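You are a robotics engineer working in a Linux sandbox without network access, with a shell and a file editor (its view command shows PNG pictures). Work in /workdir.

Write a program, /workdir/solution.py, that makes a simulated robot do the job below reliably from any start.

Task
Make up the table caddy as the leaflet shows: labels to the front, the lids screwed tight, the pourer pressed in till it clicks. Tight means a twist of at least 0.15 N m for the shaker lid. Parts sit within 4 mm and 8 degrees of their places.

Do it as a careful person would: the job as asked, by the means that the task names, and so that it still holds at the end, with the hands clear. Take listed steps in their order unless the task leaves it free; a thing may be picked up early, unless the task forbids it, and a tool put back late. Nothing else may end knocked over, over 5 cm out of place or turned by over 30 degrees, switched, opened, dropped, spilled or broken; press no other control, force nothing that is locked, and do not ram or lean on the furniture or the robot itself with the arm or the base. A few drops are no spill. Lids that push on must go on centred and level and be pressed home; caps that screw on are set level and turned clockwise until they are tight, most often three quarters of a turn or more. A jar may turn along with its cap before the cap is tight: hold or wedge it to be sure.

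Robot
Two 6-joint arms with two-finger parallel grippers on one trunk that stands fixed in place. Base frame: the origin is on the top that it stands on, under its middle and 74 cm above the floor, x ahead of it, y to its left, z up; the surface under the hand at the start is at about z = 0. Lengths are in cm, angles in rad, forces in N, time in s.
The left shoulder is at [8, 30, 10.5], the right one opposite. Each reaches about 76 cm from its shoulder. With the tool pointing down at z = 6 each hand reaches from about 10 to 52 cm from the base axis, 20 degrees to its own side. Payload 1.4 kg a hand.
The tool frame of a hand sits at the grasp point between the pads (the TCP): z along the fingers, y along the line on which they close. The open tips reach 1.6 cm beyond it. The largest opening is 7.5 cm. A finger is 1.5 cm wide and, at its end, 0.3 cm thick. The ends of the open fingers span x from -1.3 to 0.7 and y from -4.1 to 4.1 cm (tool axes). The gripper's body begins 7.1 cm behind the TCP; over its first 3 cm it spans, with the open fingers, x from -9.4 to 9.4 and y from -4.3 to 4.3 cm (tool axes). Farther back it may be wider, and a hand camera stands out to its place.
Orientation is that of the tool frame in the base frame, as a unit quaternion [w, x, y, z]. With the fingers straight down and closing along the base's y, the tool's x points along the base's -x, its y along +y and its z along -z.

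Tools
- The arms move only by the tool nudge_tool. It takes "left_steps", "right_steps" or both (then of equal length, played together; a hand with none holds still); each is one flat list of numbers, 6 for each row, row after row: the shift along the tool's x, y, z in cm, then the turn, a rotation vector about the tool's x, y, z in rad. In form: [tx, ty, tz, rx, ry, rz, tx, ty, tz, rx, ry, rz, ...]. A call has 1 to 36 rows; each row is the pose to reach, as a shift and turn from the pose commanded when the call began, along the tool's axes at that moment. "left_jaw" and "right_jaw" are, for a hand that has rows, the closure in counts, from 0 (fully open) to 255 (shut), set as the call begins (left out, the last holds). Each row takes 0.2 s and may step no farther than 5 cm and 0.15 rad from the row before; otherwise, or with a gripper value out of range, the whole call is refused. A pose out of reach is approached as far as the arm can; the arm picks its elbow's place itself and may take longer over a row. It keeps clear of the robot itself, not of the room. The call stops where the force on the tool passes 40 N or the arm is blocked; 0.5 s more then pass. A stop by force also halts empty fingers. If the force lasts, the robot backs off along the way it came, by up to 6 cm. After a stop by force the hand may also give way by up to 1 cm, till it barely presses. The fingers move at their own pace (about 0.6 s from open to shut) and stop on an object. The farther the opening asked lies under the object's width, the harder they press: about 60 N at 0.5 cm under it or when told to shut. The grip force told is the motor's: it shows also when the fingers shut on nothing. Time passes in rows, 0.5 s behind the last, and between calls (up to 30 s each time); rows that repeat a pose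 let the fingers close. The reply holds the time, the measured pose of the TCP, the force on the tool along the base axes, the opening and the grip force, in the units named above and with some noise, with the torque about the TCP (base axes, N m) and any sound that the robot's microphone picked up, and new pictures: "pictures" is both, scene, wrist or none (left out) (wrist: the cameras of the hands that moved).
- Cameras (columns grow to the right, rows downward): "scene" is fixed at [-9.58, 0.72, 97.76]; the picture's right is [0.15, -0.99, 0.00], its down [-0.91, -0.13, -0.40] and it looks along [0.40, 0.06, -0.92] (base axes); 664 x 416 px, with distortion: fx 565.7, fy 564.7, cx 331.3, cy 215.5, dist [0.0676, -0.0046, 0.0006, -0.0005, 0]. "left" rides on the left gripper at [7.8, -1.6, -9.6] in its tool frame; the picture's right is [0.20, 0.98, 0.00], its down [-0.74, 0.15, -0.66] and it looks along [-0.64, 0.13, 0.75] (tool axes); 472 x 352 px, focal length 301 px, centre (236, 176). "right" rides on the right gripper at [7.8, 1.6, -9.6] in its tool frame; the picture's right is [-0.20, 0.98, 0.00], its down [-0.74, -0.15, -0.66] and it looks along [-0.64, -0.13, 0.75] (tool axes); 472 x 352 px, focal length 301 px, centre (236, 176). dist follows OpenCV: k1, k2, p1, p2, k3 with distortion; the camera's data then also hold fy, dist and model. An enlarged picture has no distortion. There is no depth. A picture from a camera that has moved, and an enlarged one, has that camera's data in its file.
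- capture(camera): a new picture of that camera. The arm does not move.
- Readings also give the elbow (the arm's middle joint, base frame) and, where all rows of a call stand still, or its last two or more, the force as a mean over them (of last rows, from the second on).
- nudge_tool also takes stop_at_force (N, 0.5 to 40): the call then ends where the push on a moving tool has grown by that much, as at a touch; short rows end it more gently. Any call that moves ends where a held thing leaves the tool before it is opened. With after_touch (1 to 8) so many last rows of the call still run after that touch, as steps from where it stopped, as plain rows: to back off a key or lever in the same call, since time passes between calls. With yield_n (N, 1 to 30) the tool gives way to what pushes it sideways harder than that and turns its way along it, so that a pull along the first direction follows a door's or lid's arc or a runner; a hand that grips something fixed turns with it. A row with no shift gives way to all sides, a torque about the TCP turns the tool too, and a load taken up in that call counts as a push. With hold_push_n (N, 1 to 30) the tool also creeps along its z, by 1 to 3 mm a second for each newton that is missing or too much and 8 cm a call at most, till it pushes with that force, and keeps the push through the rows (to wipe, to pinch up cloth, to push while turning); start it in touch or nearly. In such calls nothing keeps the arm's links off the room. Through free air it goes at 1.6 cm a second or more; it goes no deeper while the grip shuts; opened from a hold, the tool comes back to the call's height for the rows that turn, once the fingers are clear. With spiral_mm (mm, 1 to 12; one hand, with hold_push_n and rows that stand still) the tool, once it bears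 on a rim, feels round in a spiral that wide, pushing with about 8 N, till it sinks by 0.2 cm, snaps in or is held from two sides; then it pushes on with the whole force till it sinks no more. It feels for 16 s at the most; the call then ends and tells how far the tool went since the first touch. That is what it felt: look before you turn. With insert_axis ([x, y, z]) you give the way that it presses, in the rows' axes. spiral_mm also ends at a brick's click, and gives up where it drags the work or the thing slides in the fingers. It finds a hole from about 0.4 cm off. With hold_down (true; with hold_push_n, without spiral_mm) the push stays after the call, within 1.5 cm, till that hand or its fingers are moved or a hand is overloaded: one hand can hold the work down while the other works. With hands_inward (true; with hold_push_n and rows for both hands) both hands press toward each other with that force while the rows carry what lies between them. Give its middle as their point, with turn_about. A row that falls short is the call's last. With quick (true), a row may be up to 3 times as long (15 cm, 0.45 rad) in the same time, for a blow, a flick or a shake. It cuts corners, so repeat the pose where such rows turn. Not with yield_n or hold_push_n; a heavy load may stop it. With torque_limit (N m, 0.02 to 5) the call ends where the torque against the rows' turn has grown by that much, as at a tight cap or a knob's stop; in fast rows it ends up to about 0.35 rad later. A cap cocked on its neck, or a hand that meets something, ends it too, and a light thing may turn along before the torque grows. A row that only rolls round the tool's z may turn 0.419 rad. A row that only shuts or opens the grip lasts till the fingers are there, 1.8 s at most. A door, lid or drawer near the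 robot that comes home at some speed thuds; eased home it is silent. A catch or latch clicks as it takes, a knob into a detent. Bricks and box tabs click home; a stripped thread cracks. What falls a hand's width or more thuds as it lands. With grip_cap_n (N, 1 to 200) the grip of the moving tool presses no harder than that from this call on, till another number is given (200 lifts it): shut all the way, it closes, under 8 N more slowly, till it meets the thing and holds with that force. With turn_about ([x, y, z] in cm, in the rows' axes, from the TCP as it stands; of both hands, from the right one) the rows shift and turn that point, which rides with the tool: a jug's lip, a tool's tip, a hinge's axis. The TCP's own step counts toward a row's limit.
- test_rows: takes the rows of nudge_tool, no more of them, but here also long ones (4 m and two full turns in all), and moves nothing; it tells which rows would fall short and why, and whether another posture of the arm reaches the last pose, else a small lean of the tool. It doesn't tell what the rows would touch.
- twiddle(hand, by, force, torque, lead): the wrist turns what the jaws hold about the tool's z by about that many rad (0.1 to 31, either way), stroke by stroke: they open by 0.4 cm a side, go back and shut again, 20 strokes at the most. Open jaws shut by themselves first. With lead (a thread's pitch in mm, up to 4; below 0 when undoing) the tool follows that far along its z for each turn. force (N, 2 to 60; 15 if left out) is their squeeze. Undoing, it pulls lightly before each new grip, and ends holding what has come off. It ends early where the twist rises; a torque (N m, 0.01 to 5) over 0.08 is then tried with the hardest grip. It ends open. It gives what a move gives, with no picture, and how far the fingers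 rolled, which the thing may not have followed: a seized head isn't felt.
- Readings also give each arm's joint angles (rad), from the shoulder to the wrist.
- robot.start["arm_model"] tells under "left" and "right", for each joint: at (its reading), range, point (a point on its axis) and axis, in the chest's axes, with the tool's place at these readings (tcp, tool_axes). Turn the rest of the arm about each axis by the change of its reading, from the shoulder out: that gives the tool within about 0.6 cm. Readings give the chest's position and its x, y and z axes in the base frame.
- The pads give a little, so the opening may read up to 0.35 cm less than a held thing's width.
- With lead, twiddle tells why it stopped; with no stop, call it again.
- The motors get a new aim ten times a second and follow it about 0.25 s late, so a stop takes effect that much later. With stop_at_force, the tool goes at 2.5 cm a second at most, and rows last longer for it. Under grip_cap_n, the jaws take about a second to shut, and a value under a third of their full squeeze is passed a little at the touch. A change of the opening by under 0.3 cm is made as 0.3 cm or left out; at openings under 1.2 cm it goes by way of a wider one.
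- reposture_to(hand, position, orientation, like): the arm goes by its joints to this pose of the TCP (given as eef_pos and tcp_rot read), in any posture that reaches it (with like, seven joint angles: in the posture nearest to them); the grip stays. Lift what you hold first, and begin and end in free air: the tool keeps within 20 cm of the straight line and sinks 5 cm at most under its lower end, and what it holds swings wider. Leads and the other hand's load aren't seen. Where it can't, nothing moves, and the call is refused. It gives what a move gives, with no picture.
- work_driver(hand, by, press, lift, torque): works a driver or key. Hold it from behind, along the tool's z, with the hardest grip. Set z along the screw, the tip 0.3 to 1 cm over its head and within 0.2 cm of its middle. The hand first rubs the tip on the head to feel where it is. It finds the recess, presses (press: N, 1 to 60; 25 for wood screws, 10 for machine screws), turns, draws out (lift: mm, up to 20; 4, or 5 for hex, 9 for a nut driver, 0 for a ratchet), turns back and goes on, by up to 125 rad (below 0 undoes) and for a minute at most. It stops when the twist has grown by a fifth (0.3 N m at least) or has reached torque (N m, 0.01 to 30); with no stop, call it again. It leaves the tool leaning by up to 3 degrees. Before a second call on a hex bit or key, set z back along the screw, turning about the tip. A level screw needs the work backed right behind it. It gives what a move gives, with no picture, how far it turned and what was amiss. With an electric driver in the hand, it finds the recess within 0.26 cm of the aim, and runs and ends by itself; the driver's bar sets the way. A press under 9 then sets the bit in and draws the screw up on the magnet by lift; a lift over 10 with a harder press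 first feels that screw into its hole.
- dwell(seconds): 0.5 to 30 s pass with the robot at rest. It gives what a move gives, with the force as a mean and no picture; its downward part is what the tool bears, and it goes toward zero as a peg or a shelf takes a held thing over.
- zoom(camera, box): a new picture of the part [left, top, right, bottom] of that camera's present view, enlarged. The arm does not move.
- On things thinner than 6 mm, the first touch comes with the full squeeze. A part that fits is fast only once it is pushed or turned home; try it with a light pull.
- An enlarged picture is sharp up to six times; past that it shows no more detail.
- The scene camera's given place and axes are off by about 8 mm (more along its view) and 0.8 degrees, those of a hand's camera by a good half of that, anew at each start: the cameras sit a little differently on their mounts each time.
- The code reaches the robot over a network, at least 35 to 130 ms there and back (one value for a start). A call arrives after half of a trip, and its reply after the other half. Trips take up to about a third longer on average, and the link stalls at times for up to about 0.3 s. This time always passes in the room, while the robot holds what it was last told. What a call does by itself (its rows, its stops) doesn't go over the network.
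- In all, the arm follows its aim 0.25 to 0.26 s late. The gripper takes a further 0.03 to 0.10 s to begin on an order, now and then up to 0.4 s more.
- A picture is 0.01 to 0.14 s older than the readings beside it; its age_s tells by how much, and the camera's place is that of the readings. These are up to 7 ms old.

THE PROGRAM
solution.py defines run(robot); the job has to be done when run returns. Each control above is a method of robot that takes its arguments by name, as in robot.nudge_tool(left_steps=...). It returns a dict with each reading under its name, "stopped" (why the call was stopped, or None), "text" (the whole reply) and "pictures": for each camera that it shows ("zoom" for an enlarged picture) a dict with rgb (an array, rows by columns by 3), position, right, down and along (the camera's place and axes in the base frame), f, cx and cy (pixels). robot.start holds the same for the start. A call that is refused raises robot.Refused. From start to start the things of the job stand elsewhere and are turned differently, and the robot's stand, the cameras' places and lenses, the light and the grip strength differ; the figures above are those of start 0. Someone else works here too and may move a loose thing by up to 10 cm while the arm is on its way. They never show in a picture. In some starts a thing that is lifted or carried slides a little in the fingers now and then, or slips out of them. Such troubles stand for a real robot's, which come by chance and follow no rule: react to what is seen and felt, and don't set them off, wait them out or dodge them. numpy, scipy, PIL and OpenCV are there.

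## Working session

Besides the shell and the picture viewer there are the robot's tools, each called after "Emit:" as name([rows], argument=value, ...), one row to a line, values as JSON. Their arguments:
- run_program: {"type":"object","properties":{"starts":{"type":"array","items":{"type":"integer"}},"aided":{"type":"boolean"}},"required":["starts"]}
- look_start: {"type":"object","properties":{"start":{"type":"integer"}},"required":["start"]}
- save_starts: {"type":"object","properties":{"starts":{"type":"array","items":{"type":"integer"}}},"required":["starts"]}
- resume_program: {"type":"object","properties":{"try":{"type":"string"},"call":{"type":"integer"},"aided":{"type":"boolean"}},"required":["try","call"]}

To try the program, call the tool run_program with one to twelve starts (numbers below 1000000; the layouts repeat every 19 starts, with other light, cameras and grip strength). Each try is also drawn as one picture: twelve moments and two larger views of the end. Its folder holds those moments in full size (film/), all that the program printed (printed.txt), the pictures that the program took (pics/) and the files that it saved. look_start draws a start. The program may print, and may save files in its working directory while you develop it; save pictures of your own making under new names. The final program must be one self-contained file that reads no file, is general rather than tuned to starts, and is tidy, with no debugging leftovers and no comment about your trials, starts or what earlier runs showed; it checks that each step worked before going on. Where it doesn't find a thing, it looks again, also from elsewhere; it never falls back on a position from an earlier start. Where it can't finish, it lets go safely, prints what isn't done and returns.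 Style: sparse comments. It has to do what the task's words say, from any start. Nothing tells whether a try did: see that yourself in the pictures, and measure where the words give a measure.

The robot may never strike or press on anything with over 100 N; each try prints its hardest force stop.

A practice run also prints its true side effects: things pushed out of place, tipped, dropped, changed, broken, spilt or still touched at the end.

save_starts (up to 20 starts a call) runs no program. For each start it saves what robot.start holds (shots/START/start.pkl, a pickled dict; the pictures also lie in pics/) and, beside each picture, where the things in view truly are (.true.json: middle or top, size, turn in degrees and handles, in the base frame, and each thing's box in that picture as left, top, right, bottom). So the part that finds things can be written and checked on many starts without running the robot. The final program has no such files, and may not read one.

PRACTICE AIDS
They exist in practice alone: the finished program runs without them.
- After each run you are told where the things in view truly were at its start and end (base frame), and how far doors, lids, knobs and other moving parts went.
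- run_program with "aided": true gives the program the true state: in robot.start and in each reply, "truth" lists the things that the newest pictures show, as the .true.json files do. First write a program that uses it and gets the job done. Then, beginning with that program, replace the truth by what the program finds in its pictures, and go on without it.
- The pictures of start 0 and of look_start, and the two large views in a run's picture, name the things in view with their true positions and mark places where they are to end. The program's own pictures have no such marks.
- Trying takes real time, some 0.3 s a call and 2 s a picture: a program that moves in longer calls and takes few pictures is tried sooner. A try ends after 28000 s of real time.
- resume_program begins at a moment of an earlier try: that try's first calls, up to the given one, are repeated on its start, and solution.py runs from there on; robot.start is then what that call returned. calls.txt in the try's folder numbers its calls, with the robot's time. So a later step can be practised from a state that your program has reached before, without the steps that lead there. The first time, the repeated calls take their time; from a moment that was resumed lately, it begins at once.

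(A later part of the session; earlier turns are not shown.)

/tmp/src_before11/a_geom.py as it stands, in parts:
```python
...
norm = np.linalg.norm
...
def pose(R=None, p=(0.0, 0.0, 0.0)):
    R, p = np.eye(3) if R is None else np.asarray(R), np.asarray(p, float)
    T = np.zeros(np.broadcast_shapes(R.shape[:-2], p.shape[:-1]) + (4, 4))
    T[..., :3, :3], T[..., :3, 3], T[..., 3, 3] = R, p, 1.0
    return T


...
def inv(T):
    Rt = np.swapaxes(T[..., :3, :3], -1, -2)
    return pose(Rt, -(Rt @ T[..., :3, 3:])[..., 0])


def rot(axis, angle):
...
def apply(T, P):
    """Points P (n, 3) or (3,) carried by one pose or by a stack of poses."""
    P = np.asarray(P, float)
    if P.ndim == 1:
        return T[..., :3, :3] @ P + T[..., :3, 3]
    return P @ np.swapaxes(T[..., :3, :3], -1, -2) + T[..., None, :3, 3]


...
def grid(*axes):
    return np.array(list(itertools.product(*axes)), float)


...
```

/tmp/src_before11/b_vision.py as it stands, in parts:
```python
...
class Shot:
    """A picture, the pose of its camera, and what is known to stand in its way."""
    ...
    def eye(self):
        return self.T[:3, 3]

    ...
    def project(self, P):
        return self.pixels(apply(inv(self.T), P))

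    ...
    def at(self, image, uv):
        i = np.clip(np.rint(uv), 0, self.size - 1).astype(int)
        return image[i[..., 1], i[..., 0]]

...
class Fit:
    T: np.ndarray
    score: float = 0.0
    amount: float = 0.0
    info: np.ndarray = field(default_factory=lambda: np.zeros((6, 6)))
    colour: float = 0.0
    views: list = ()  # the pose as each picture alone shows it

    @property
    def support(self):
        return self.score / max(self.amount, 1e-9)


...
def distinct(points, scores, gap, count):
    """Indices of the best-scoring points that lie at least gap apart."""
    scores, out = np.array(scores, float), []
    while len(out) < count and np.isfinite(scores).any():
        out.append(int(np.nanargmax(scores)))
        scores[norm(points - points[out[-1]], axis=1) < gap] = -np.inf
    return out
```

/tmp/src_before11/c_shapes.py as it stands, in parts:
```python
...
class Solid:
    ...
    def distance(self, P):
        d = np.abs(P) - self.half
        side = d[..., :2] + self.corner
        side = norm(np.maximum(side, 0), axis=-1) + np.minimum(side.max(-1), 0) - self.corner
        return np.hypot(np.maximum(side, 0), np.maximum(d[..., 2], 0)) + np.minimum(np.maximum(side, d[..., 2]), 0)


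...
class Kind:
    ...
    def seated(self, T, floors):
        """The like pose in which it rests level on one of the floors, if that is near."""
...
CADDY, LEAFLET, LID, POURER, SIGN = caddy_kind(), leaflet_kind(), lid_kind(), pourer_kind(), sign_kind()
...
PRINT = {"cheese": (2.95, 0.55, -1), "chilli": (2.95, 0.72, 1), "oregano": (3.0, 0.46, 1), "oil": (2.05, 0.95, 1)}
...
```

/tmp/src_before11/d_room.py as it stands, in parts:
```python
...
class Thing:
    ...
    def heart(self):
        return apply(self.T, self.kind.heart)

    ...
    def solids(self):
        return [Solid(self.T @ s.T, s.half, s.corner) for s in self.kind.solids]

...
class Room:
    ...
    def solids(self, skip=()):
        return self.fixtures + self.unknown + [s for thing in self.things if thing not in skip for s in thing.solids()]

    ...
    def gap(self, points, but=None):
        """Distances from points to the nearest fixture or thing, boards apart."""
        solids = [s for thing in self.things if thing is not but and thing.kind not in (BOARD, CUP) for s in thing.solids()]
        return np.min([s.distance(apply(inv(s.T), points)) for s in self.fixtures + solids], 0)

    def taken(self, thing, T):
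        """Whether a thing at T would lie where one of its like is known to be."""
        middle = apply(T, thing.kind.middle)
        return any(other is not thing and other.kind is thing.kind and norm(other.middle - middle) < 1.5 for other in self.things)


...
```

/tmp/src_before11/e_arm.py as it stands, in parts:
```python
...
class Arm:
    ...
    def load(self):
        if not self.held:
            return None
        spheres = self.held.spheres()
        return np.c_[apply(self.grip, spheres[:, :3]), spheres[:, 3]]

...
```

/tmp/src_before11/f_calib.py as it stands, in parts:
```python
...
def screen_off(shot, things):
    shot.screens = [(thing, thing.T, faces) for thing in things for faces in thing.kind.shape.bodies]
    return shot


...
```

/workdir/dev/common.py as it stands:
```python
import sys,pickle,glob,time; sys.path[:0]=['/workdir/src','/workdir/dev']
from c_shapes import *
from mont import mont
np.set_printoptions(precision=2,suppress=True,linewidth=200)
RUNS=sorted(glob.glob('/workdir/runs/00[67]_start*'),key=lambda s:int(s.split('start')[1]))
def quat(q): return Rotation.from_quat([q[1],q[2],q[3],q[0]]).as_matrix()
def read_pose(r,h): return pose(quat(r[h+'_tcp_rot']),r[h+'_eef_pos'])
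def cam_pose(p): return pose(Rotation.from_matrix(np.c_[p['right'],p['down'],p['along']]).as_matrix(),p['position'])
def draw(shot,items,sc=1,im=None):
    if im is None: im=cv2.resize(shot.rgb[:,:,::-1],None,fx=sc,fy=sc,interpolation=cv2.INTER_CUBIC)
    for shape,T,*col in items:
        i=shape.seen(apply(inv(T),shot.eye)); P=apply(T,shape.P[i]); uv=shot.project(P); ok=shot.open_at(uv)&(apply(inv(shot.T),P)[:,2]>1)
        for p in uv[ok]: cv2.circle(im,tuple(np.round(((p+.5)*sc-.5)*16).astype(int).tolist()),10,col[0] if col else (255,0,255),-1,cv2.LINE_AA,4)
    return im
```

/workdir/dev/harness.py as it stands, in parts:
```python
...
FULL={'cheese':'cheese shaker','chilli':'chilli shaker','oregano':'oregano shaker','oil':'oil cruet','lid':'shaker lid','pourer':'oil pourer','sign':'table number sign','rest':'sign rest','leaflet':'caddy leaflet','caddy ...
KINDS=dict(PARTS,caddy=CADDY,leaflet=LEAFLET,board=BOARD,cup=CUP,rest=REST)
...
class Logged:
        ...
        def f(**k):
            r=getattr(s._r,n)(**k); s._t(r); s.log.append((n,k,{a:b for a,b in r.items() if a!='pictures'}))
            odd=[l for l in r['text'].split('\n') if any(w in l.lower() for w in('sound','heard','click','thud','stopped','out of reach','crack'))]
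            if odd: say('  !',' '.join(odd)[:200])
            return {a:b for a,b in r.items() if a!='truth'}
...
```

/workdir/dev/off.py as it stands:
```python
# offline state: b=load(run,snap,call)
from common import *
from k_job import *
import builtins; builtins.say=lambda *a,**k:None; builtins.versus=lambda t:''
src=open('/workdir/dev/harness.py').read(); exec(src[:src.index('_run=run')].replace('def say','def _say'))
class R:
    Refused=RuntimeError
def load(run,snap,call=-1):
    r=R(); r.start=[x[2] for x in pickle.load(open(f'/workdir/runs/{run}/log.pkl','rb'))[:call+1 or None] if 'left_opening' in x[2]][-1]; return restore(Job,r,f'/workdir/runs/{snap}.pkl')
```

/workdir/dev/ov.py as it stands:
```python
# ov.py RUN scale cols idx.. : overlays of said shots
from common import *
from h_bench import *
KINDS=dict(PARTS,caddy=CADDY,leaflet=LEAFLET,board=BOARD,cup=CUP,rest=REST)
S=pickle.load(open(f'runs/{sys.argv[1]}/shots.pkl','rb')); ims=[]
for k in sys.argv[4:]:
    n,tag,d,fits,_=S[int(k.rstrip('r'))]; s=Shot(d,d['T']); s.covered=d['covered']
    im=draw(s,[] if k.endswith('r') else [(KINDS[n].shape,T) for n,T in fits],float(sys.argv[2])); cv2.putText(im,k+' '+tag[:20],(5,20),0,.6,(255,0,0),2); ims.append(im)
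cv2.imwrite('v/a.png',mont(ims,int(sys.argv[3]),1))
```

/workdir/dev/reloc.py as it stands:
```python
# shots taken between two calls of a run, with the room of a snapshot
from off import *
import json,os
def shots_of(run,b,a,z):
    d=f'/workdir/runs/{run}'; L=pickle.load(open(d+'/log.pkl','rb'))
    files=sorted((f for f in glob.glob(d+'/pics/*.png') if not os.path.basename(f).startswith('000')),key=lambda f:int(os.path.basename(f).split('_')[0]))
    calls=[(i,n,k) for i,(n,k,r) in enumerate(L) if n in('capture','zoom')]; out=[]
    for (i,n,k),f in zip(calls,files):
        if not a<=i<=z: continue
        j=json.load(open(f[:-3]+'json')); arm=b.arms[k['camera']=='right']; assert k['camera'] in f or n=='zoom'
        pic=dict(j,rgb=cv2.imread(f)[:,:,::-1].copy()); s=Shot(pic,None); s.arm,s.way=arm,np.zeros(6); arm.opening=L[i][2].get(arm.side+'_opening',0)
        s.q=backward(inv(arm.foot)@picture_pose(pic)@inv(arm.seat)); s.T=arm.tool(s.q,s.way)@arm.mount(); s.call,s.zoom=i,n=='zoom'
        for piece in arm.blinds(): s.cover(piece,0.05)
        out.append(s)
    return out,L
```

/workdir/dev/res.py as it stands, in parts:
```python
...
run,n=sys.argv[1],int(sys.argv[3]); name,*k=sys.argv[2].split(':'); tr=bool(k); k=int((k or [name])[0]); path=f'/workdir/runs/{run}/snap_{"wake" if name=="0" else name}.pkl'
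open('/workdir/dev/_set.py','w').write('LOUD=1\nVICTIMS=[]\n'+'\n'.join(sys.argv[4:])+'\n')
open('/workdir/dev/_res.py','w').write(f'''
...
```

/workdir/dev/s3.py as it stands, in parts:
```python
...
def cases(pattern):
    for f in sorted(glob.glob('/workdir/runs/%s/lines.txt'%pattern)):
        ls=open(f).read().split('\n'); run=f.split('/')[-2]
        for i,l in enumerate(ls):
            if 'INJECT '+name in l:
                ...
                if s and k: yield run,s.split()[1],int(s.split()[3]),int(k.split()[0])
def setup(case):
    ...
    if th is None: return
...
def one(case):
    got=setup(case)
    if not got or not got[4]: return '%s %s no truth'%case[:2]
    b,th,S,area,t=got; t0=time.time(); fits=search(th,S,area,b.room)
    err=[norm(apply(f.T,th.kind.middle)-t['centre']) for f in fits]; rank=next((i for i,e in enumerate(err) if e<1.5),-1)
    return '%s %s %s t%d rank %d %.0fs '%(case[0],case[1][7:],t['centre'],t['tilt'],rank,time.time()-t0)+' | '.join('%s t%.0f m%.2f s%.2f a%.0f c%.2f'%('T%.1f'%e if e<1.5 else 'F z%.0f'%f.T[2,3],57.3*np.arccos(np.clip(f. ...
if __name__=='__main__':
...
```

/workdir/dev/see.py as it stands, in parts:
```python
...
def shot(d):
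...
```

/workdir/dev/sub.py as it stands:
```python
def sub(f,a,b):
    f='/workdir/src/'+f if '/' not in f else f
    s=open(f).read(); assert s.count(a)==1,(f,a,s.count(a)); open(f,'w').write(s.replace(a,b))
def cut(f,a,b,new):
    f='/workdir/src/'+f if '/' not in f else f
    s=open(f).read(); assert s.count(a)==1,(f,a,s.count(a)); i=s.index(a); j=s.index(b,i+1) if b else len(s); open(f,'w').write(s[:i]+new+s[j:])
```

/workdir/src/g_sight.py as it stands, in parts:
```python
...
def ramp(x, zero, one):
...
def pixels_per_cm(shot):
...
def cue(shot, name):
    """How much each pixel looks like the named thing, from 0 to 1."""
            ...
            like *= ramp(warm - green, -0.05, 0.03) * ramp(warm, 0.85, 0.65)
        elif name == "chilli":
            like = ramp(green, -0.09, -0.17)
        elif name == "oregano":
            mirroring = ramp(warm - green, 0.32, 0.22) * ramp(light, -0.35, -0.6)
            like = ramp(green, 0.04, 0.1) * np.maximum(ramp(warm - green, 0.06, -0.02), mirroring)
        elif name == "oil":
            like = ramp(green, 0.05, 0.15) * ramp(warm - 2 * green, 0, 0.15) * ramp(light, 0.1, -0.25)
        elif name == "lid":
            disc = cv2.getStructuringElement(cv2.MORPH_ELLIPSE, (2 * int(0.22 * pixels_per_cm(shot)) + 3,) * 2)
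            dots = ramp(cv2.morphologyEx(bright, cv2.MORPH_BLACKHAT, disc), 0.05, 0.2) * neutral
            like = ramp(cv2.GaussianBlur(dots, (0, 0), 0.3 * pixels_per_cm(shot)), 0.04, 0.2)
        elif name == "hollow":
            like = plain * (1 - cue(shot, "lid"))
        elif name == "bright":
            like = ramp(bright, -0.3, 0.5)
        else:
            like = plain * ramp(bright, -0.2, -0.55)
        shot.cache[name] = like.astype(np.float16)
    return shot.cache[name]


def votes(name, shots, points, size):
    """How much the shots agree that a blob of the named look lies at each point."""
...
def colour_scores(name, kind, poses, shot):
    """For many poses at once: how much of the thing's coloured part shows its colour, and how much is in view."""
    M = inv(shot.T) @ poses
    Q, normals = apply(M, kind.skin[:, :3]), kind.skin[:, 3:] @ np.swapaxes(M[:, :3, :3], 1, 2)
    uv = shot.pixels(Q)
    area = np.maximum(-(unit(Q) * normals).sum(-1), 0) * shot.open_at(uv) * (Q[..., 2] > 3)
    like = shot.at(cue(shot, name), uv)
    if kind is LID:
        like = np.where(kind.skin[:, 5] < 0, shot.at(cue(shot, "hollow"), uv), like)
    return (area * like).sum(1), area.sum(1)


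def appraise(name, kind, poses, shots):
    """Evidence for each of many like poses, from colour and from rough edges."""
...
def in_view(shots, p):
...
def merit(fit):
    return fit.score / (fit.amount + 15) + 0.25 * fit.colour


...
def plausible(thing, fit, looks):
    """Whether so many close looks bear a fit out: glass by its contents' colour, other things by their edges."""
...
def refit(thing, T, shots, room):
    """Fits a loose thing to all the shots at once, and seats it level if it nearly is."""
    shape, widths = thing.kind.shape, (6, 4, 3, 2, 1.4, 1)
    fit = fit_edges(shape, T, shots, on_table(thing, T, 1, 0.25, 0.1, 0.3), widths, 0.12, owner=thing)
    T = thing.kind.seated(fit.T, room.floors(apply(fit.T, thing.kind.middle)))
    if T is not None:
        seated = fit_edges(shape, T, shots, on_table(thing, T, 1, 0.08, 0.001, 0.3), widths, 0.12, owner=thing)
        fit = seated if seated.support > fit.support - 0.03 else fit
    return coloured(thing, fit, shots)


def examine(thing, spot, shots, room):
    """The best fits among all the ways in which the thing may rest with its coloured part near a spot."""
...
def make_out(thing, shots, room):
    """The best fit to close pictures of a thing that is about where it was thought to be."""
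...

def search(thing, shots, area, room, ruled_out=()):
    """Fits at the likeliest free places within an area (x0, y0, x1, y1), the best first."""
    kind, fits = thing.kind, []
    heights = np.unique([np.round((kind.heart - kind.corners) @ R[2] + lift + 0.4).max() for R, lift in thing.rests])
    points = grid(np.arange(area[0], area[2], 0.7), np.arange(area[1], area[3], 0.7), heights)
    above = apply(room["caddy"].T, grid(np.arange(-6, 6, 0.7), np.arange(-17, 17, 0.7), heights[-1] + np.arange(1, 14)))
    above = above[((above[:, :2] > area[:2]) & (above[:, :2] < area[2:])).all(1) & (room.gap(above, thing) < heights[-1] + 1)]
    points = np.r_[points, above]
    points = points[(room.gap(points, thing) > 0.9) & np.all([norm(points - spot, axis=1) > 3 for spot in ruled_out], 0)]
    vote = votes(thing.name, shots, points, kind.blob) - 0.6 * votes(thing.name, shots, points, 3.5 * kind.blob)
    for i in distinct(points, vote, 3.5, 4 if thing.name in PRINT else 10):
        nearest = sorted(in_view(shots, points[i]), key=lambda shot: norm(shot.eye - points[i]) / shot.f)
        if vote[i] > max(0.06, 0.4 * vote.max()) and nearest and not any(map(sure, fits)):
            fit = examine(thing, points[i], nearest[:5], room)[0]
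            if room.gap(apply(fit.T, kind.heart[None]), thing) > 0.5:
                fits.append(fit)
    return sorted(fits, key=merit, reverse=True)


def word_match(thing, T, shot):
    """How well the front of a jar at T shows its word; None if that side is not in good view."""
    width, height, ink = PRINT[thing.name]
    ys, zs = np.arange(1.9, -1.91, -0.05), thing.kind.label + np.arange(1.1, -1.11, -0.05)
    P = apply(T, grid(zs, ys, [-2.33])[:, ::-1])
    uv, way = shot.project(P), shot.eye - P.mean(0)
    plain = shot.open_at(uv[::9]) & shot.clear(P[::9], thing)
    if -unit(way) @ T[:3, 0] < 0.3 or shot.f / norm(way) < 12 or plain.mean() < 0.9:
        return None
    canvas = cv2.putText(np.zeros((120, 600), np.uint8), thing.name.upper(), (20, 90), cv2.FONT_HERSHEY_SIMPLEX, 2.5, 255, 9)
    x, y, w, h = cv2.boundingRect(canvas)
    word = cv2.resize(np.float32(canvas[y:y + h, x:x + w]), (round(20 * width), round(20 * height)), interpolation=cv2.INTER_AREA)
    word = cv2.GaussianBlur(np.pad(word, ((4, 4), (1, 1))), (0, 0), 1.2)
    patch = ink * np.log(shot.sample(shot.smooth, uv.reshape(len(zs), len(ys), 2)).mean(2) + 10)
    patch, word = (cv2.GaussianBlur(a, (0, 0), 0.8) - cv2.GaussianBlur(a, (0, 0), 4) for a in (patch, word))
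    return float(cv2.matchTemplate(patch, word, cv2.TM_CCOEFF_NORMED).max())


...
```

```bash
cd /workdir && python - <<'EOF'
import sys; sys.path.insert(0,'/workdir/dev')
from sub import *
cut('g_sight.py','''            disc = cv2.getStructuringElement(cv2.MORPH_ELLIPSE, (2 * int(0.22''','''        elif name == "hollow"''','''            n = 2 * int(0.22 * pixels_per_cm(shot)) + 3
            dark = [ramp(cv2.morphologyEx(bright, cv2.MORPH_BLACKHAT, np.uint8(line)), 0.05, 0.2)
                    for line in (np.ones((1, n)), np.ones((n, 1)), np.eye(n), np.eye(n)[::-1])]
            holes, knurls = np.min(dark, 0) * neutral, np.max(dark, 0) * plain
            like = ramp(cv2.GaussianBlur(np.maximum(holes, knurls), (0, 0), 0.3 * pixels_per_cm(shot)), 0.04, 0.2)
''')
cut('g_sight.py','def search(','def word_match','''def search(thing, shots, area, room, ruled_out=()):
    """Fits at the likeliest free places within an area (x0, y0, x1, y1), the best first."""
    kind, fits = thing.kind, []
    heights = np.unique([np.round((kind.heart - kind.corners) @ R[2] + lift + 0.4).max() for R, lift in thing.rests])
    low = grid(np.arange(area[0], area[2], 0.7), np.arange(area[1], area[3], 0.7), heights)
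    high = apply(room["caddy"].T, grid(np.arange(-6, 6, 0.7), np.arange(-17, 17, 0.7), heights[-1] + np.arange(1, 14)))
    high = high[((high[:, :2] > area[:2]) & (high[:, :2] < area[2:])).all(1) & (room.gap(high, thing) < heights[-1] + 1)]
    for points, count in ((low, 4 if thing.name in PRINT else 9), (high, 3)):
        points = points[(room.gap(points, thing) > 0.9) & np.all([norm(points - spot, axis=1) > 3 for spot in ruled_out], 0)]
        if not len(points) or any(map(sure, fits)):
            continue
        vote = votes(thing.name, shots, points, kind.blob) - 0.6 * votes(thing.name, shots, points, 3.5 * kind.blob)
        for i in distinct(points, vote, 3.5, count):
            nearest = sorted(in_view(shots, points[i]), key=lambda shot: norm(shot.eye - points[i]) / shot.f)
            if vote[i] > max(0.06, 0.4 * vote.max()) and nearest and not any(map(sure, fits)):
                fit = examine(thing, points[i], nearest[:5], room)[0]
                if room.gap(apply(fit.T, kind.heart[None]), thing) > 0.5:
                    fits.append(fit)
    return sorted(fits, key=merit, reverse=True)


''')
sub('g_sight.py','return fit.score / (fit.amount + 15) + 0.25 * fit.colour','return fit.score / (fit.amount + 15) + 0.25 * fit.colour - 0.12 * fit.afloat')
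sub('b_vision.py','''    colour: float = 0.0
''','''    colour: float = 0.0
    afloat: bool = False  # nothing known would keep the thing in this pose
''')
sub('g_sight.py','''        fit = seated if seated.support > fit.support - 0.03 else fit
''','''        fit = seated if seated.support > fit.support - 0.03 else fit
    fit.afloat = thing.fallen and not room.bears(thing, fit.T)
''')
sub('d_room.py','''    def taken(self''','''    def bears(self, thing, T):
        """Whether a thing at T would be borne from all sides of its middle, and not be stuck in another part."""
        spheres = thing.spheres()
        P = apply(T, spheres[:, :3])
        gaps = {other: np.min([s.distance(apply(inv(s.T), P)) for s in other.solids()], 0) - spheres[:, 3]
                for other in self.things if other is not thing}
        touching = P[np.min([P[:, 2] - spheres[:, 3], *gaps.values()], 0) < 0.5] - apply(T, thing.kind.middle)
        reach = (touching @ rot(2, np.arange(12) * np.pi / 6)[:, 0].T).max(0, initial=-9).min()
        return reach > -0.4 and all(gap.min() > -0.8 for other, gap in gaps.items() if other.name in PRINT)

    def taken(self''')
EOF
cd dev; sed -i "s/'%s t%.0f m%.2f s%.2f a%.0f c%.2f'%('T/'%s%s t%.0f m%.2f s%.2f a%.0f c%.2f'%('~'*int(f.afloat),'T/" s3.py; export OMP_NUM_THREADS=1; time python s3.py lid 2>&1 | tail -30
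```

```text
030_start43 368 [36.3, -14.8, 3.2] t51 rank -1 5s F z3 t113 m0.52 s0.37 a89 c0.80 | F z3 t139 m0.51 s0.32 a204 c0.85 | F z2 t149 m0.47 s0.33 a234 c0.64
030_start43 528 [36.1, 5.9, 8.1] t58 rank -1 7s F z9 t3 m0.65 s0.53 a128 c0.70 | F z3 t159 m0.59 s0.39 a297 c0.86 | F z2 t90 m0.49 s0.42 a54 c0.64
030_start44 1372 [24.2, 16.0, 1.4] t161 rank 0 4s T0.3 t23 m0.70 s0.56 a238 c0.73 | T0.6 t173 m0.58 s0.47 a228 c0.58 | F z3 t136 m0.46 s0.42 a86 c0.41
030_start44 1528 [24.2, 16.0, 1.4] t161 rank -1 1s F z0 t14 m0.81 s0.70 a245 c0.58
030_start45 263 [35.9, 15.9, 1.7] t152 rank 0 6s T0.3 t26 m0.70 s0.57 a241 c0.67 | T0.2 t26 m0.67 s0.55 a241 c0.61 | F z11 t68 m0.56 s0.48 a50 c0.77
030_start45 670 [35.9, 15.9, 1.7] t153 rank -1 6s F z3 t141 m0.57 s0.40 a184 c0.79 | F z3 t89 m0.55 s0.45 a82 c0.70 | F z3 t113 m0.49 s0.33 a81 c0.86
037_start63 475 [31.9, 15.9, 1.4] t162 rank 0 5s T0.3 t22 m0.75 s0.65 a180 c0.62 | T0.1 t23 m0.69 s0.61 a148 c0.55 | ~F z15 t158 m0.50 s0.48 a191 c0.69
037_start63 533 [32.0, 15.9, 1.4] t163 rank 0 1s T0.3 t161 m0.77 s0.69 a228 c0.52
037_start65 329 [28.2, 1.1, 0.9] t180 rank 0 7s T0.6 t10 m0.68 s0.57 a221 c0.60 | T0.6 t0 m0.67 s0.57 a210 c0.57 | T1.4 t90 m0.52 s0.42 a225 c0.50
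041_start67 456 [30.3, -13.5, 0.9] t180 rank 0 6s T0.1 t180 m0.74 s0.65 a210 c0.51 | T0.1 t0 m0.70 s0.63 a215 c0.46 | T0.1 t0 m0.70 s0.63 a127 c0.54
041_start68 379 [32.6, 18.7, 1.7] t180 rank 0 5s T0.2 t10 m0.71 s0.60 a188 c0.61 | T0.7 t11 m0.69 s0.60 a170 c0.54 | ~F z8 t55 m0.56 s0.59 a208 c0.52
041_start68 426 [27.9, 10.8, 0.9] t180 rank 0 5s T0.2 t180 m0.74 s0.69 a263 c0.36 | F z3 t132 m0.67 s0.75 a117 c0.00 | ~F z15 t155 m0.44 s0.40 a170 c0.78
041_start68 531 [21.6, 1.4, 0.9] t0 rank 0 6s T0.2 t0 m0.81 s0.77 a168 c0.41 | T0.3 t173 m0.73 s0.66 a187 c0.46 | F z11 t65 m0.56 s0.52 a187 c0.33
041_start69 555 [38.8, 20.7, 2.5] t91 rank 0 7s T0.4 t90 m0.90 s0.75 a190 c0.82 | F z2 t96 m0.68 s0.55 a206 c0.66 | ~F z12 t110 m0.50 s0.51 a174 c0.59
041_start70 300 [33.5, 35.4, 2.2] t90 rank 0 4s T0.2 t39 m0.68 s0.57 a157 c0.64 | T0.3 t39 m0.62 s0.62 a80 c0.36 | F z2 t90 m0.61 s0.47 a121 c0.75
041_start70 633 [26.5, 15.9, 0.9] t180 rank 0 2s T0.1 t0 m0.84 s0.70 a163 c0.83 | T0.1 t0 m0.78 s0.66 a224 c0.63 | F z1 t34 m0.69 s0.54 a178 c0.74
041_start70 679 [23.0, 19.8, 0.9] t180 rank 0 3s T0.0 t180 m0.88 s0.76 a352 c0.59 | ~T0.9 t154 m0.66 s0.62 a346 c0.73 | F z2 t71 m0.53 s0.39 a175 c0.71
041_start72 548 [25.1, -1.5, 0.9] t0 rank 0 1s T0.2 t0 m1.00 s0.81 a342 c0.91
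041_start72 590 [30.4, -5.6, 0.9] t180 rank 0 9s T0.1 t180 m0.71 s0.64 a143 c0.52 | F z2 t162 m0.51 s0.39 a153 c0.63 | F z3 t139 m0.47 s0.31 a195 c0.74
041_start72 660 [27.1, -6.0, 0.9] t180 rank 0 10s T0.2 t180 m0.72 s0.62 a258 c0.51 | T0.3 t0 m0.63 s0.56 a238 c0.41 | F z3 t129 m0.53 s0.43 a270 c0.47
real	1m3.417s
user	1m57.891s
sys	0m3.093s
```

```bash
cd /workdir && python - <<'EOF'
import sys; sys.path.insert(0,'/workdir/dev')
from sub import *
cut('g_sight.py','''        elif name == "lid":''','''        elif name == "bright"''','''        elif name in ("lid", "holes"):
            n = 2 * int(0.22 * pixels_per_cm(shot)) + 3
            dark = [ramp(cv2.morphologyEx(bright, cv2.MORPH_BLACKHAT, np.uint8(line)), 0.05, 0.2)
                    for line in (np.ones((1, n)), np.ones((n, 1)), np.eye(n), np.eye(n)[::-1])]
            marks = np.maximum(np.min(dark, 0) * neutral, np.median(dark, 0) * plain * (name == "lid"))
            like = ramp(cv2.GaussianBlur(marks, (0, 0), 0.3 * pixels_per_cm(shot)), 0.04, 0.2)
        elif name == "hollow":
            like = plain * (1 - cue(shot, "holes"))
''')
sub('g_sight.py','''    like = shot.at(cue(shot, name), uv)
    if kind is LID:
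        like = np.where(kind.skin[:, 5] < 0, shot.at(cue(shot, "hollow"), uv), like)
''','''    below, above = ("hollow", "holes") if kind is LID else (name, name)
    like = np.where(kind.skin[:, 5] < 0, shot.at(cue(shot, below), uv), shot.at(cue(shot, above), uv))
''')
EOF
cd dev; export OMP_NUM_THREADS=1; time python s3.py lid 2>&1 | tail -30; cat > z9.py <<'EOF'
import sys; sys.argv=['','lid']
from s3 import *
rows=[]
for case in cases('041*'):
    got=setup(case)
    if not got or not got[4]: continue
    b,th,S,area,t=got; p=np.array(t['centre']); ims=[]
    for s in S[:4]:
        u,v=s.project(p).astype(int); r=int(4.5*s.f/norm(s.eye-p))
        if not (0<u<s.size[0] and 0<v<s.size[1]): ims.append(np.zeros((220,110,3),np.uint8)); continue
        c=np.uint8(255*np.dstack([cue(s,'hollow')*.5,cue(s,'holes'),cue(s,'lid')]))
        ims.append(np.vstack([cv2.resize(np.pad(a,((r,r),(r,r),(0,0)))[v:v+2*r,u:u+2*r],(110,110),interpolation=cv2.INTER_CUBIC) for a in (s.rgb[:,:,::-1],c)]))
    rows.append(np.hstack(ims))
rows+=[rows[0]*0]*(-len(rows)%3); cv2.imwrite('/workdir/v/a.png',np.vstack([np.hstack(rows[i:i+3]) for i in range(0,len(rows),3)]))
EOF
python z9.py
```

```text
030_start43 368 [36.3, -14.8, 3.2] t51 rank -1 7s F z3 t131 m0.55 s0.70 a52 c0.00 | F z3 t113 m0.52 s0.37 a89 c0.80 | F z3 t139 m0.51 s0.31 a203 c0.85
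030_start43 528 [36.1, 5.9, 8.1] t58 rank -1 6s F z3 t141 m0.50 s0.35 a72 c0.81 | F z2 t90 m0.49 s0.42 a54 c0.63 | F z3 t137 m0.48 s0.31 a107 c0.81
030_start44 1372 [24.2, 16.0, 1.4] t161 rank 0 1s T0.2 t159 m0.87 s0.69 a294 c0.82
030_start44 1528 [24.2, 16.0, 1.4] t161 rank 0 2s T0.2 t160 m0.86 s0.68 a288 c0.87 | F z2 t180 m0.58 s0.39 a222 c0.87
030_start45 263 [35.9, 15.9, 1.7] t152 rank 0 2s T0.3 t151 m0.86 s0.69 a309 c0.82 | T0.6 t90 m0.66 s0.46 a248 c0.87 | F z3 t180 m0.34 s0.17 a78 c0.81
030_start45 670 [35.9, 15.9, 1.7] t153 rank -1 5s F z3 t141 m0.57 s0.40 a184 c0.81 | F z5 t67 m0.52 s0.46 a95 c0.50 | F z3 t90 m0.50 s0.34 a88 c0.83
037_start63 475 [31.9, 15.9, 1.4] t162 rank 0 4s T0.2 t161 m0.83 s0.69 a166 c0.78 | T0.2 t162 m0.83 s0.69 a187 c0.77 | F z11 t84 m0.57 s0.44 a272 c0.61
037_start63 533 [32.0, 15.9, 1.4] t163 rank 0 2s T0.4 t163 m0.87 s0.69 a224 c0.89 | T0.2 t162 m0.83 s0.68 a145 c0.86 | F z4 t117 m0.41 s0.21 a146 c0.91
037_start65 329 [28.2, 1.1, 0.9] t180 rank 0 9s T0.5 t180 m0.71 s0.54 a248 c0.80 | T1.5 t64 m0.67 s0.49 a239 c0.84 | T1.4 t65 m0.66 s0.48 a267 c0.83
041_start67 456 [30.3, -13.5, 0.9] t180 rank 0 1s T0.1 t180 m0.80 s0.65 a210 c0.78
041_start68 379 [32.6, 18.7, 1.7] t180 rank 0 2s T0.4 t180 m0.80 s0.68 a216 c0.66 | T0.4 t180 m0.79 s0.68 a187 c0.64
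041_start68 426 [27.9, 10.8, 0.9] t180 rank 0 1s T0.2 t180 m0.82 s0.69 a263 c0.66
041_start68 531 [21.6, 1.4, 0.9] t0 rank 0 1s T0.4 t180 m0.78 s0.65 a202 c0.70
041_start69 555 [38.8, 20.7, 2.5] t91 rank 0 5s T0.4 t90 m0.89 s0.75 a190 c0.81 | T0.4 t90 m0.81 s0.76 a66 c0.75 | T1.4 t166 m0.66 s0.55 a238 c0.57
041_start70 300 [33.5, 35.4, 2.2] t90 rank 0 4s T0.4 t134 m0.64 s0.58 a148 c0.46 | T0.2 t135 m0.62 s0.52 a187 c0.56 | F z12 t108 m0.50 s0.38 a242 c0.57
041_start70 633 [26.5, 15.9, 0.9] t180 rank 0 1s T0.2 t180 m0.84 s0.77 a208 c0.49
041_start70 679 [23.0, 19.8, 0.9] t180 rank 0 1s T0.0 t180 m0.95 s0.76 a353 c0.88
041_start72 548 [25.1, -1.5, 0.9] t0 rank 0 1s T0.2 t0 m0.97 s0.81 a342 c0.80
041_start72 590 [30.4, -5.6, 0.9] t180 rank 0 9s T0.1 t180 m0.80 s0.64 a143 c0.87 | F z3 t138 m0.49 s0.31 a195 c0.81 | F z2 t176 m0.48 s0.35 a124 c0.65
041_start72 660 [27.1, -6.0, 0.9] t180 rank 0 1s T0.2 t180 m0.82 s0.63 a260 c0.91
real	0m47.802s
user	1m23.160s
sys	0m2.636s
```

View /workdir/v/a.png

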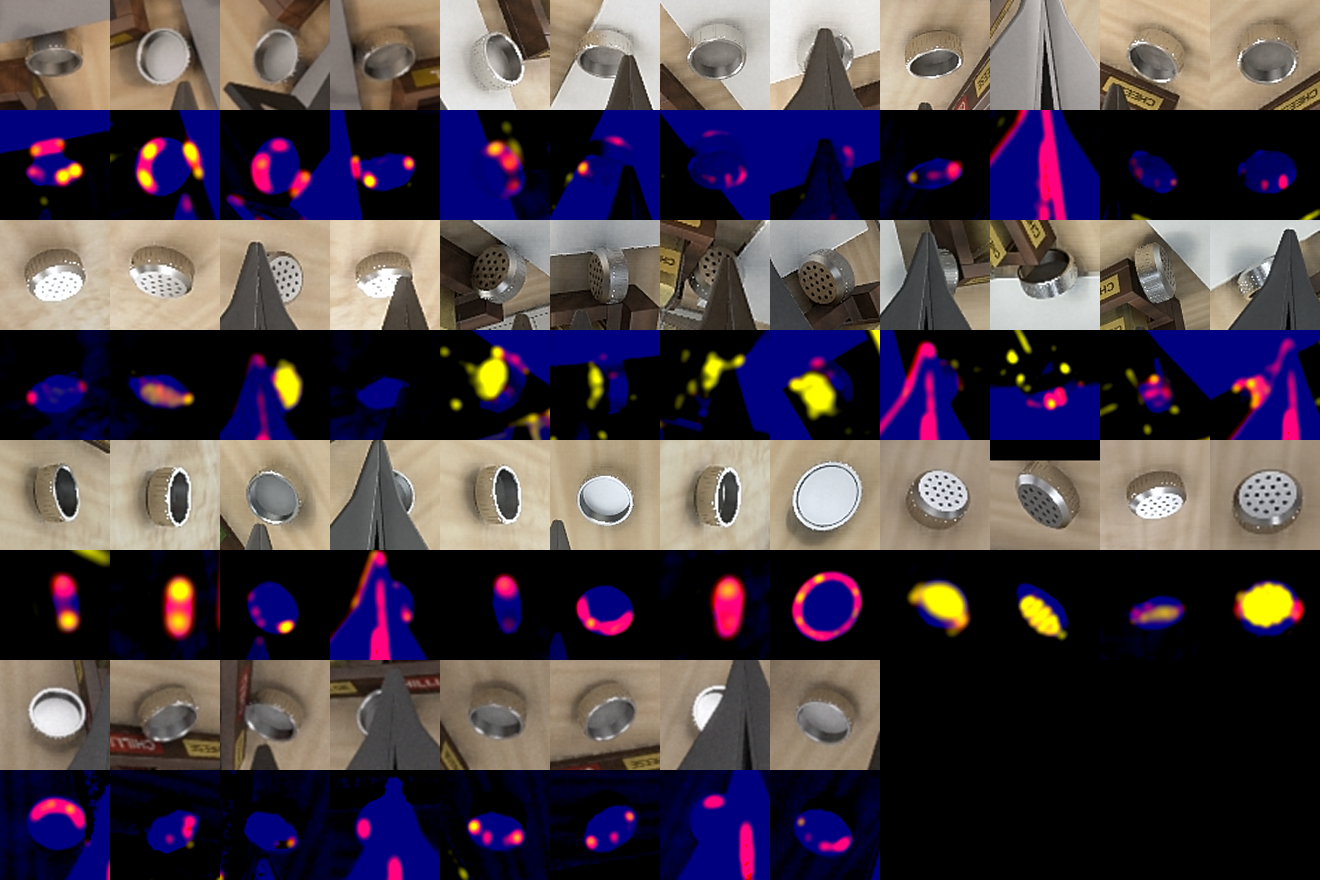

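```bash
cd /workdir && python - <<'EOF'
import sys; sys.path.insert(0,'/workdir/dev')
from sub import *
sub('g_sight.py','''            dark = [ramp(cv2.morphologyEx(bright, cv2.MORPH_BLACKHAT, np.uint8(line)), 0.05, 0.2)
''','''            dark = [cv2.morphologyEx(bright, cv2.MORPH_BLACKHAT, np.uint8(line))
''')
sub('g_sight.py','''            marks = np.maximum(np.min(dark, 0) * neutral, np.median(dark, 0) * plain * (name == "lid"))
''','''            marks = ramp(np.min(dark, 0), 0.025, 0.12) * neutral
            if name == "lid":
                marks = np.maximum(marks, ramp(np.median(dark, 0), 0.05, 0.2) * plain)
''')
EOF
cd dev; cat > s4.py <<'EOF'
# s4.py name runglob : make_out on recorded first close-ups, as a fallen thing
from reloc import *
from multiprocessing import Pool
name=sys.argv[1]
def one(run):
    d=f'/workdir/runs/{run}'; SH=pickle.load(open(d+'/shots.pkl','rb')); out=[]
    snaps=sorted((pickle.load(open(f,'rb'))['n'],os.path.basename(f)[:-4]) for f in glob.glob(d+'/snap_*.pkl')); cur=None; last=-9
    for j,(call,tag,p,fits,truth) in enumerate(SH):
        if tag!='measure' or fits[0][0]!=name: continue
        first=call>last+3; last=call
        if not first: continue
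        sn=max([s for s in snaps if s[0]<=call] or [snaps[0]])
        if sn!=cur: cur=sn; b=load(run,run+'/'+sn[1],sn[0]); L=pickle.load(open(d+'/log.pkl','rb'))
        ts=[t for t in L[call][2].get('truth') or [] if t['name'].endswith(FULL[name])]; T=fits[0][1]; kind=KINDS[name]
        t=min(ts,key=lambda t:norm(apply(T,kind.middle)-t['centre']),default=None)
        if t is not None and norm(apply(T,kind.middle)-t['centre'])>2.5: t=None
        room=copy.copy(b.room); room.things=[o for o in b.room.things if o.kind is not kind]
        s=Shot(p,p['T']); s.covered=p['covered']; s.arm=b.arms[p['side']=='right']; s=screen_off(s,room.things)
        th=Thing(name,kind,T,fallen=True); f=make_out(th,[s],room); tilt=57.3*np.arccos(np.clip(f.T[2,2],-1,1))
        out.append((run,j,t and t['tilt'],tilt,merit(f),f.support,f.colour,f.amount,plausible(th,f,1)))
    return out
if __name__=='__main__':
    runs=[d.split('/')[-1] for g in sys.argv[2:] for d in sorted(glob.glob('/workdir/runs/'+g))]; R=[]
    with Pool(2,maxtasksperchild=1) as p:
        for o in p.imap(one,runs): R+=o
    good=[r for r in R if r[2] is not None and abs(r[2]-r[3])<12 and r[8]]
    for k,g in (('up',[r for r in good if r[2]<45]),('other',[r for r in good if r[2]>=45])): print(k,len(g),'merit,support,colour pct',*np.percentile([r[4:7] for r in g] or [[0]*3],(0,10,50),0))
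    for r in R:
        if r not in good and (r[2] is not None or r[8]): print('%s #%d true %s got %.0f m%.2f s%.2f c%.2f a%.0f %s'%r)
    print('ghosts rejected',sum(r[2] is None and not r[8] for r in R))
EOF
export OMP_NUM_THREADS=1; time python s4.py lid '041*' '037*' '039*' 2>&1 | tail -40
```

```text
multiprocessing.pool.RemoteTraceback: 
"""
Traceback (most recent call last):
  File "/workdir/dev/s4.py", line 12, in one
    sn=max([s for s in snaps if s[0]<=call] or [snaps[0]])
                                                ~~~~~^^^
IndexError: list index out of range
"""

The above exception was the direct cause of the following exception:

Traceback (most recent call last):
  File "/workdir/dev/s4.py", line 25, in <module>
    for o in p.imap(one,runs): R+=o
             ~~~~~~^^^^^^^^^^
IndexError: list index out of range
real	1m24.157s
user	2m28.873s
sys	0m4.966s
```

```bash
cd /workdir/dev; export OMP_NUM_THREADS=1; time python s4.py lid '041*' '037*' 2>&1 | tail -50
```

```text
up 46 merit,support,colour pct [0.72 0.61 0.68] [0.78 0.7  0.77] [0.83 0.76 0.79]
other 30 merit,support,colour pct [0.59 0.64 0.02] [0.8  0.7  0.67] [0.81 0.72 0.76]
041_start69 #102 true None got 135 m0.56 s0.65 c0.00 a97 True
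041_start69 #111 true None got 123 m0.48 s0.57 c0.00 a76 True
041_start69 #118 true None got 94 m0.59 s0.70 c0.00 a75 True
041_start69 #120 true None got 44 m0.58 s0.69 c0.00 a77 True
041_start69 #152 true None got 88 m0.63 s0.72 c0.00 a107 True
041_start69 #176 true None got 136 m0.50 s0.62 c0.00 a59 True
041_start69 #185 true None got 138 m0.55 s0.62 c0.00 a107 True
041_start69 #198 true None got 141 m0.65 s0.72 c0.05 a107 True
041_start69 #209 true None got 90 m0.60 s0.72 c0.04 a65 True
041_start69 #213 true None got 124 m0.46 s0.55 c0.00 a76 True
041_start70 #44 true 90 got 50 m0.55 s0.52 c0.47 a76 False
041_start70 #70 true None got 104 m0.57 s0.75 c0.00 a46 True
041_start70 #71 true 90 got 51 m0.54 s0.52 c0.42 a82 False
041_start70 #86 true 90 got 52 m0.55 s0.53 c0.42 a79 False
037_start63 #152 true 180 got 156 m0.63 s0.54 c0.67 a87 False
037_start65 #59 true None got 127 m0.65 s0.74 c0.01 a98 True
037_start65 #103 true None got 44 m0.49 s0.60 c0.00 a67 True
ghosts rejected 41
real	1m24.657s
user	2m27.647s
sys	0m4.326s
```

```bash
cd /workdir; export OMP_NUM_THREADS=1; python dev/ov.py 041_start70 1 4 44 71 86 87 && grep -n -E "#(44|71|86|87|88|89) " runs/041_start70/lines.txt | cut -c1-150
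```

```text
132:313    measure lid 1 0.59 0.51 78 0.67 #44 BAD lid d[-0.11 -0.21 -0.32] t50/90 y0
172:436    measure lid 1 0.59 0.51 82 0.63 #71 BAD lid d[-0.32 -0.25 -0.08] t51/90 y0
196:531    measure lid 1 0.59 0.52 79 0.63 #86 BAD lid d[-0.08 -0.28 -0.29] t51/90 y0
198:544    measure lid 1 0.44 0.30 69 0.76 #87 BAD lid d[1.01 3.   0.45] t136/0 y0
199:546    measure lid 1 0.44 0.32 72 0.68 #88 BAD lid d[0.83 3.07 0.69] t116/0 y0
200:548    measure lid 1 0.53 0.38 83 0.84 #89 BAD lid d[-2.24 -4.3   2.08] t161/0 y0
```

View /workdir/v/a.png

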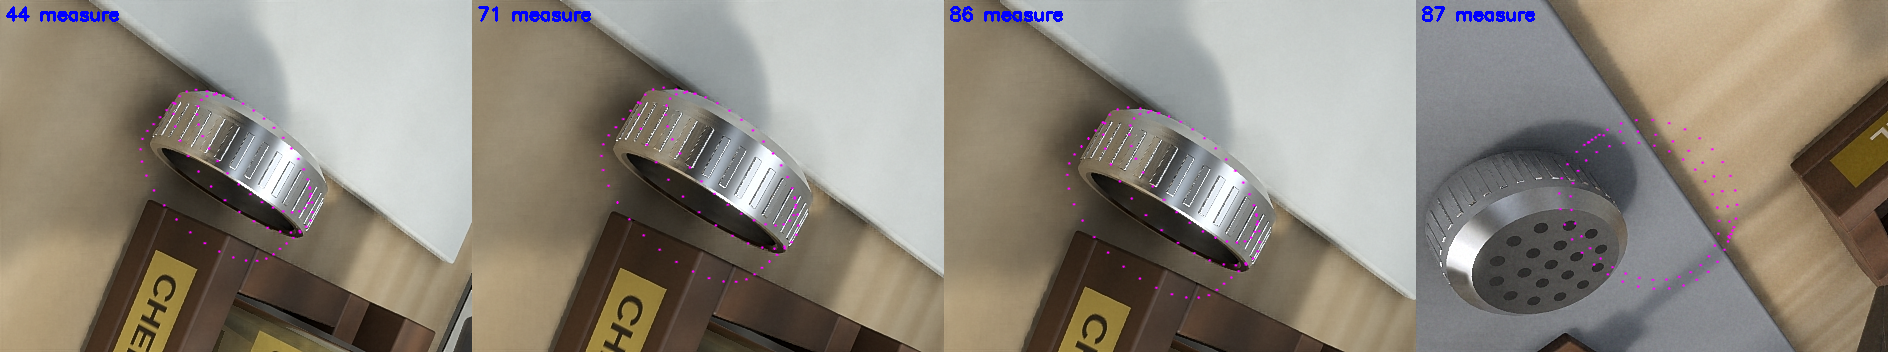

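```bash
cd /workdir/dev; cat > z10.py <<'EOF'
from reloc import *
run='041_start70'; SH=pickle.load(open(f'/workdir/runs/{run}/shots.pkl','rb')); b=load(run,run+'/snap_trouble300',299)
for j in (44,71):
    call,tag,p,fits,truth=SH[j]; T=fits[0][1]; room=b.room; room.things=[o for o in room.things if o.kind is not LID]
    s=Shot(p,p['T']); s.covered=p['covered']; s.arm=b.arms[p['side']=='right']; s=screen_off(s,room.things)
    th=Thing('lid',LID,T,fallen=True); print('heart',th.heart,th.T[:3,2])
    for f in examine(th,th.heart,[s],room): print('  ex',f.T[:3,2],apply(f.T,LID.middle),'%.2f %.2f %.2f'%(merit(f),f.support,f.colour),f.afloat)
    out=[]
    for h in range(0,360,20):
        R=rot(2,np.radians(h))@rot(1,np.pi/2); T=pose(R,np.array([33.5,35.4,2.2])-R@LID.middle); f=refit(th,T,[s],room)
        out.append((merit(f),h,f.support,f.colour,appraise('lid',LID,f.T[None],[s])[0],apply(f.T,LID.heart),f.T[:3,2]))
    for o in sorted(out,key=lambda o:-o[0])[:3]: print('  tr %.2f %d %.2f %.2f %.2f'%o[:5],*o[5:])
    print('  wrong',appraise('lid',LID,th.T[None],[s]))
EOF
export OMP_NUM_THREADS=1; python z10.py
```

```text
heart [33.24 35.86  2.45] [-0.18  0.75  0.64]
  ex [ 0.66  0.03 -0.75] [33.28 37.09  2.1 ] 0.41 0.27 0.75 False
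  ex [ 0.35 -0.1  -0.93] [33.57 37.3   1.57] 0.39 0.23 0.80 False
  ex [ 0.91  0.05 -0.4 ] [33.68 37.13  2.31] 0.39 0.25 0.72 False
  ex [ 0.53 -0.46 -0.71] [32.21 37.34  2.14] 0.38 0.21 0.82 False
  ex [ 0.74 -0.53 -0.41] [31.49 37.7   2.29] 0.35 0.20 0.75 False
  tr 0.61 80 0.68 0.03 0.56 [33.46 36.38  2.16] [0.15 0.99 0.  ]
  tr 0.47 260 0.51 0.18 0.50 [33.35 34.54  2.14] [-0.15 -0.99  0.  ]
  tr 0.43 120 0.44 0.24 0.40 [32.9  36.    2.16] [-0.39  0.92  0.  ]
  wrong [0.77]
heart [33.02 35.82  2.68] [-0.17  0.76  0.63]
  ex [ 0.17 -0.31 -0.94] [31.76 36.65  1.54] 0.40 0.28 0.67 False
  ex [ 0.91  0.05 -0.41] [33.38 37.15  2.38] 0.39 0.24 0.75 False
  ex [ 0.69 -0.21 -0.69] [33.12 37.23  2.07] 0.39 0.23 0.79 False
  ex [ 0.69 -0.58 -0.43] [33.09 37.53  2.37] 0.35 0.19 0.79 False
  ex [ 0.02  0.11 -0.99] [31.87 37.07  3.02] 0.29 0.27 0.74 True
  tr 0.60 80 0.67 0.03 0.57 [33.45 36.36  2.17] [ 0.16  0.99 -0.01]
  tr 0.49 260 0.53 0.17 0.50 [33.32 34.54  2.15] [-0.15 -0.99  0.  ]
  tr 0.40 120 0.42 0.21 0.37 [32.9  35.98  2.15] [-0.39  0.92  0.  ]
  wrong [0.73]
```

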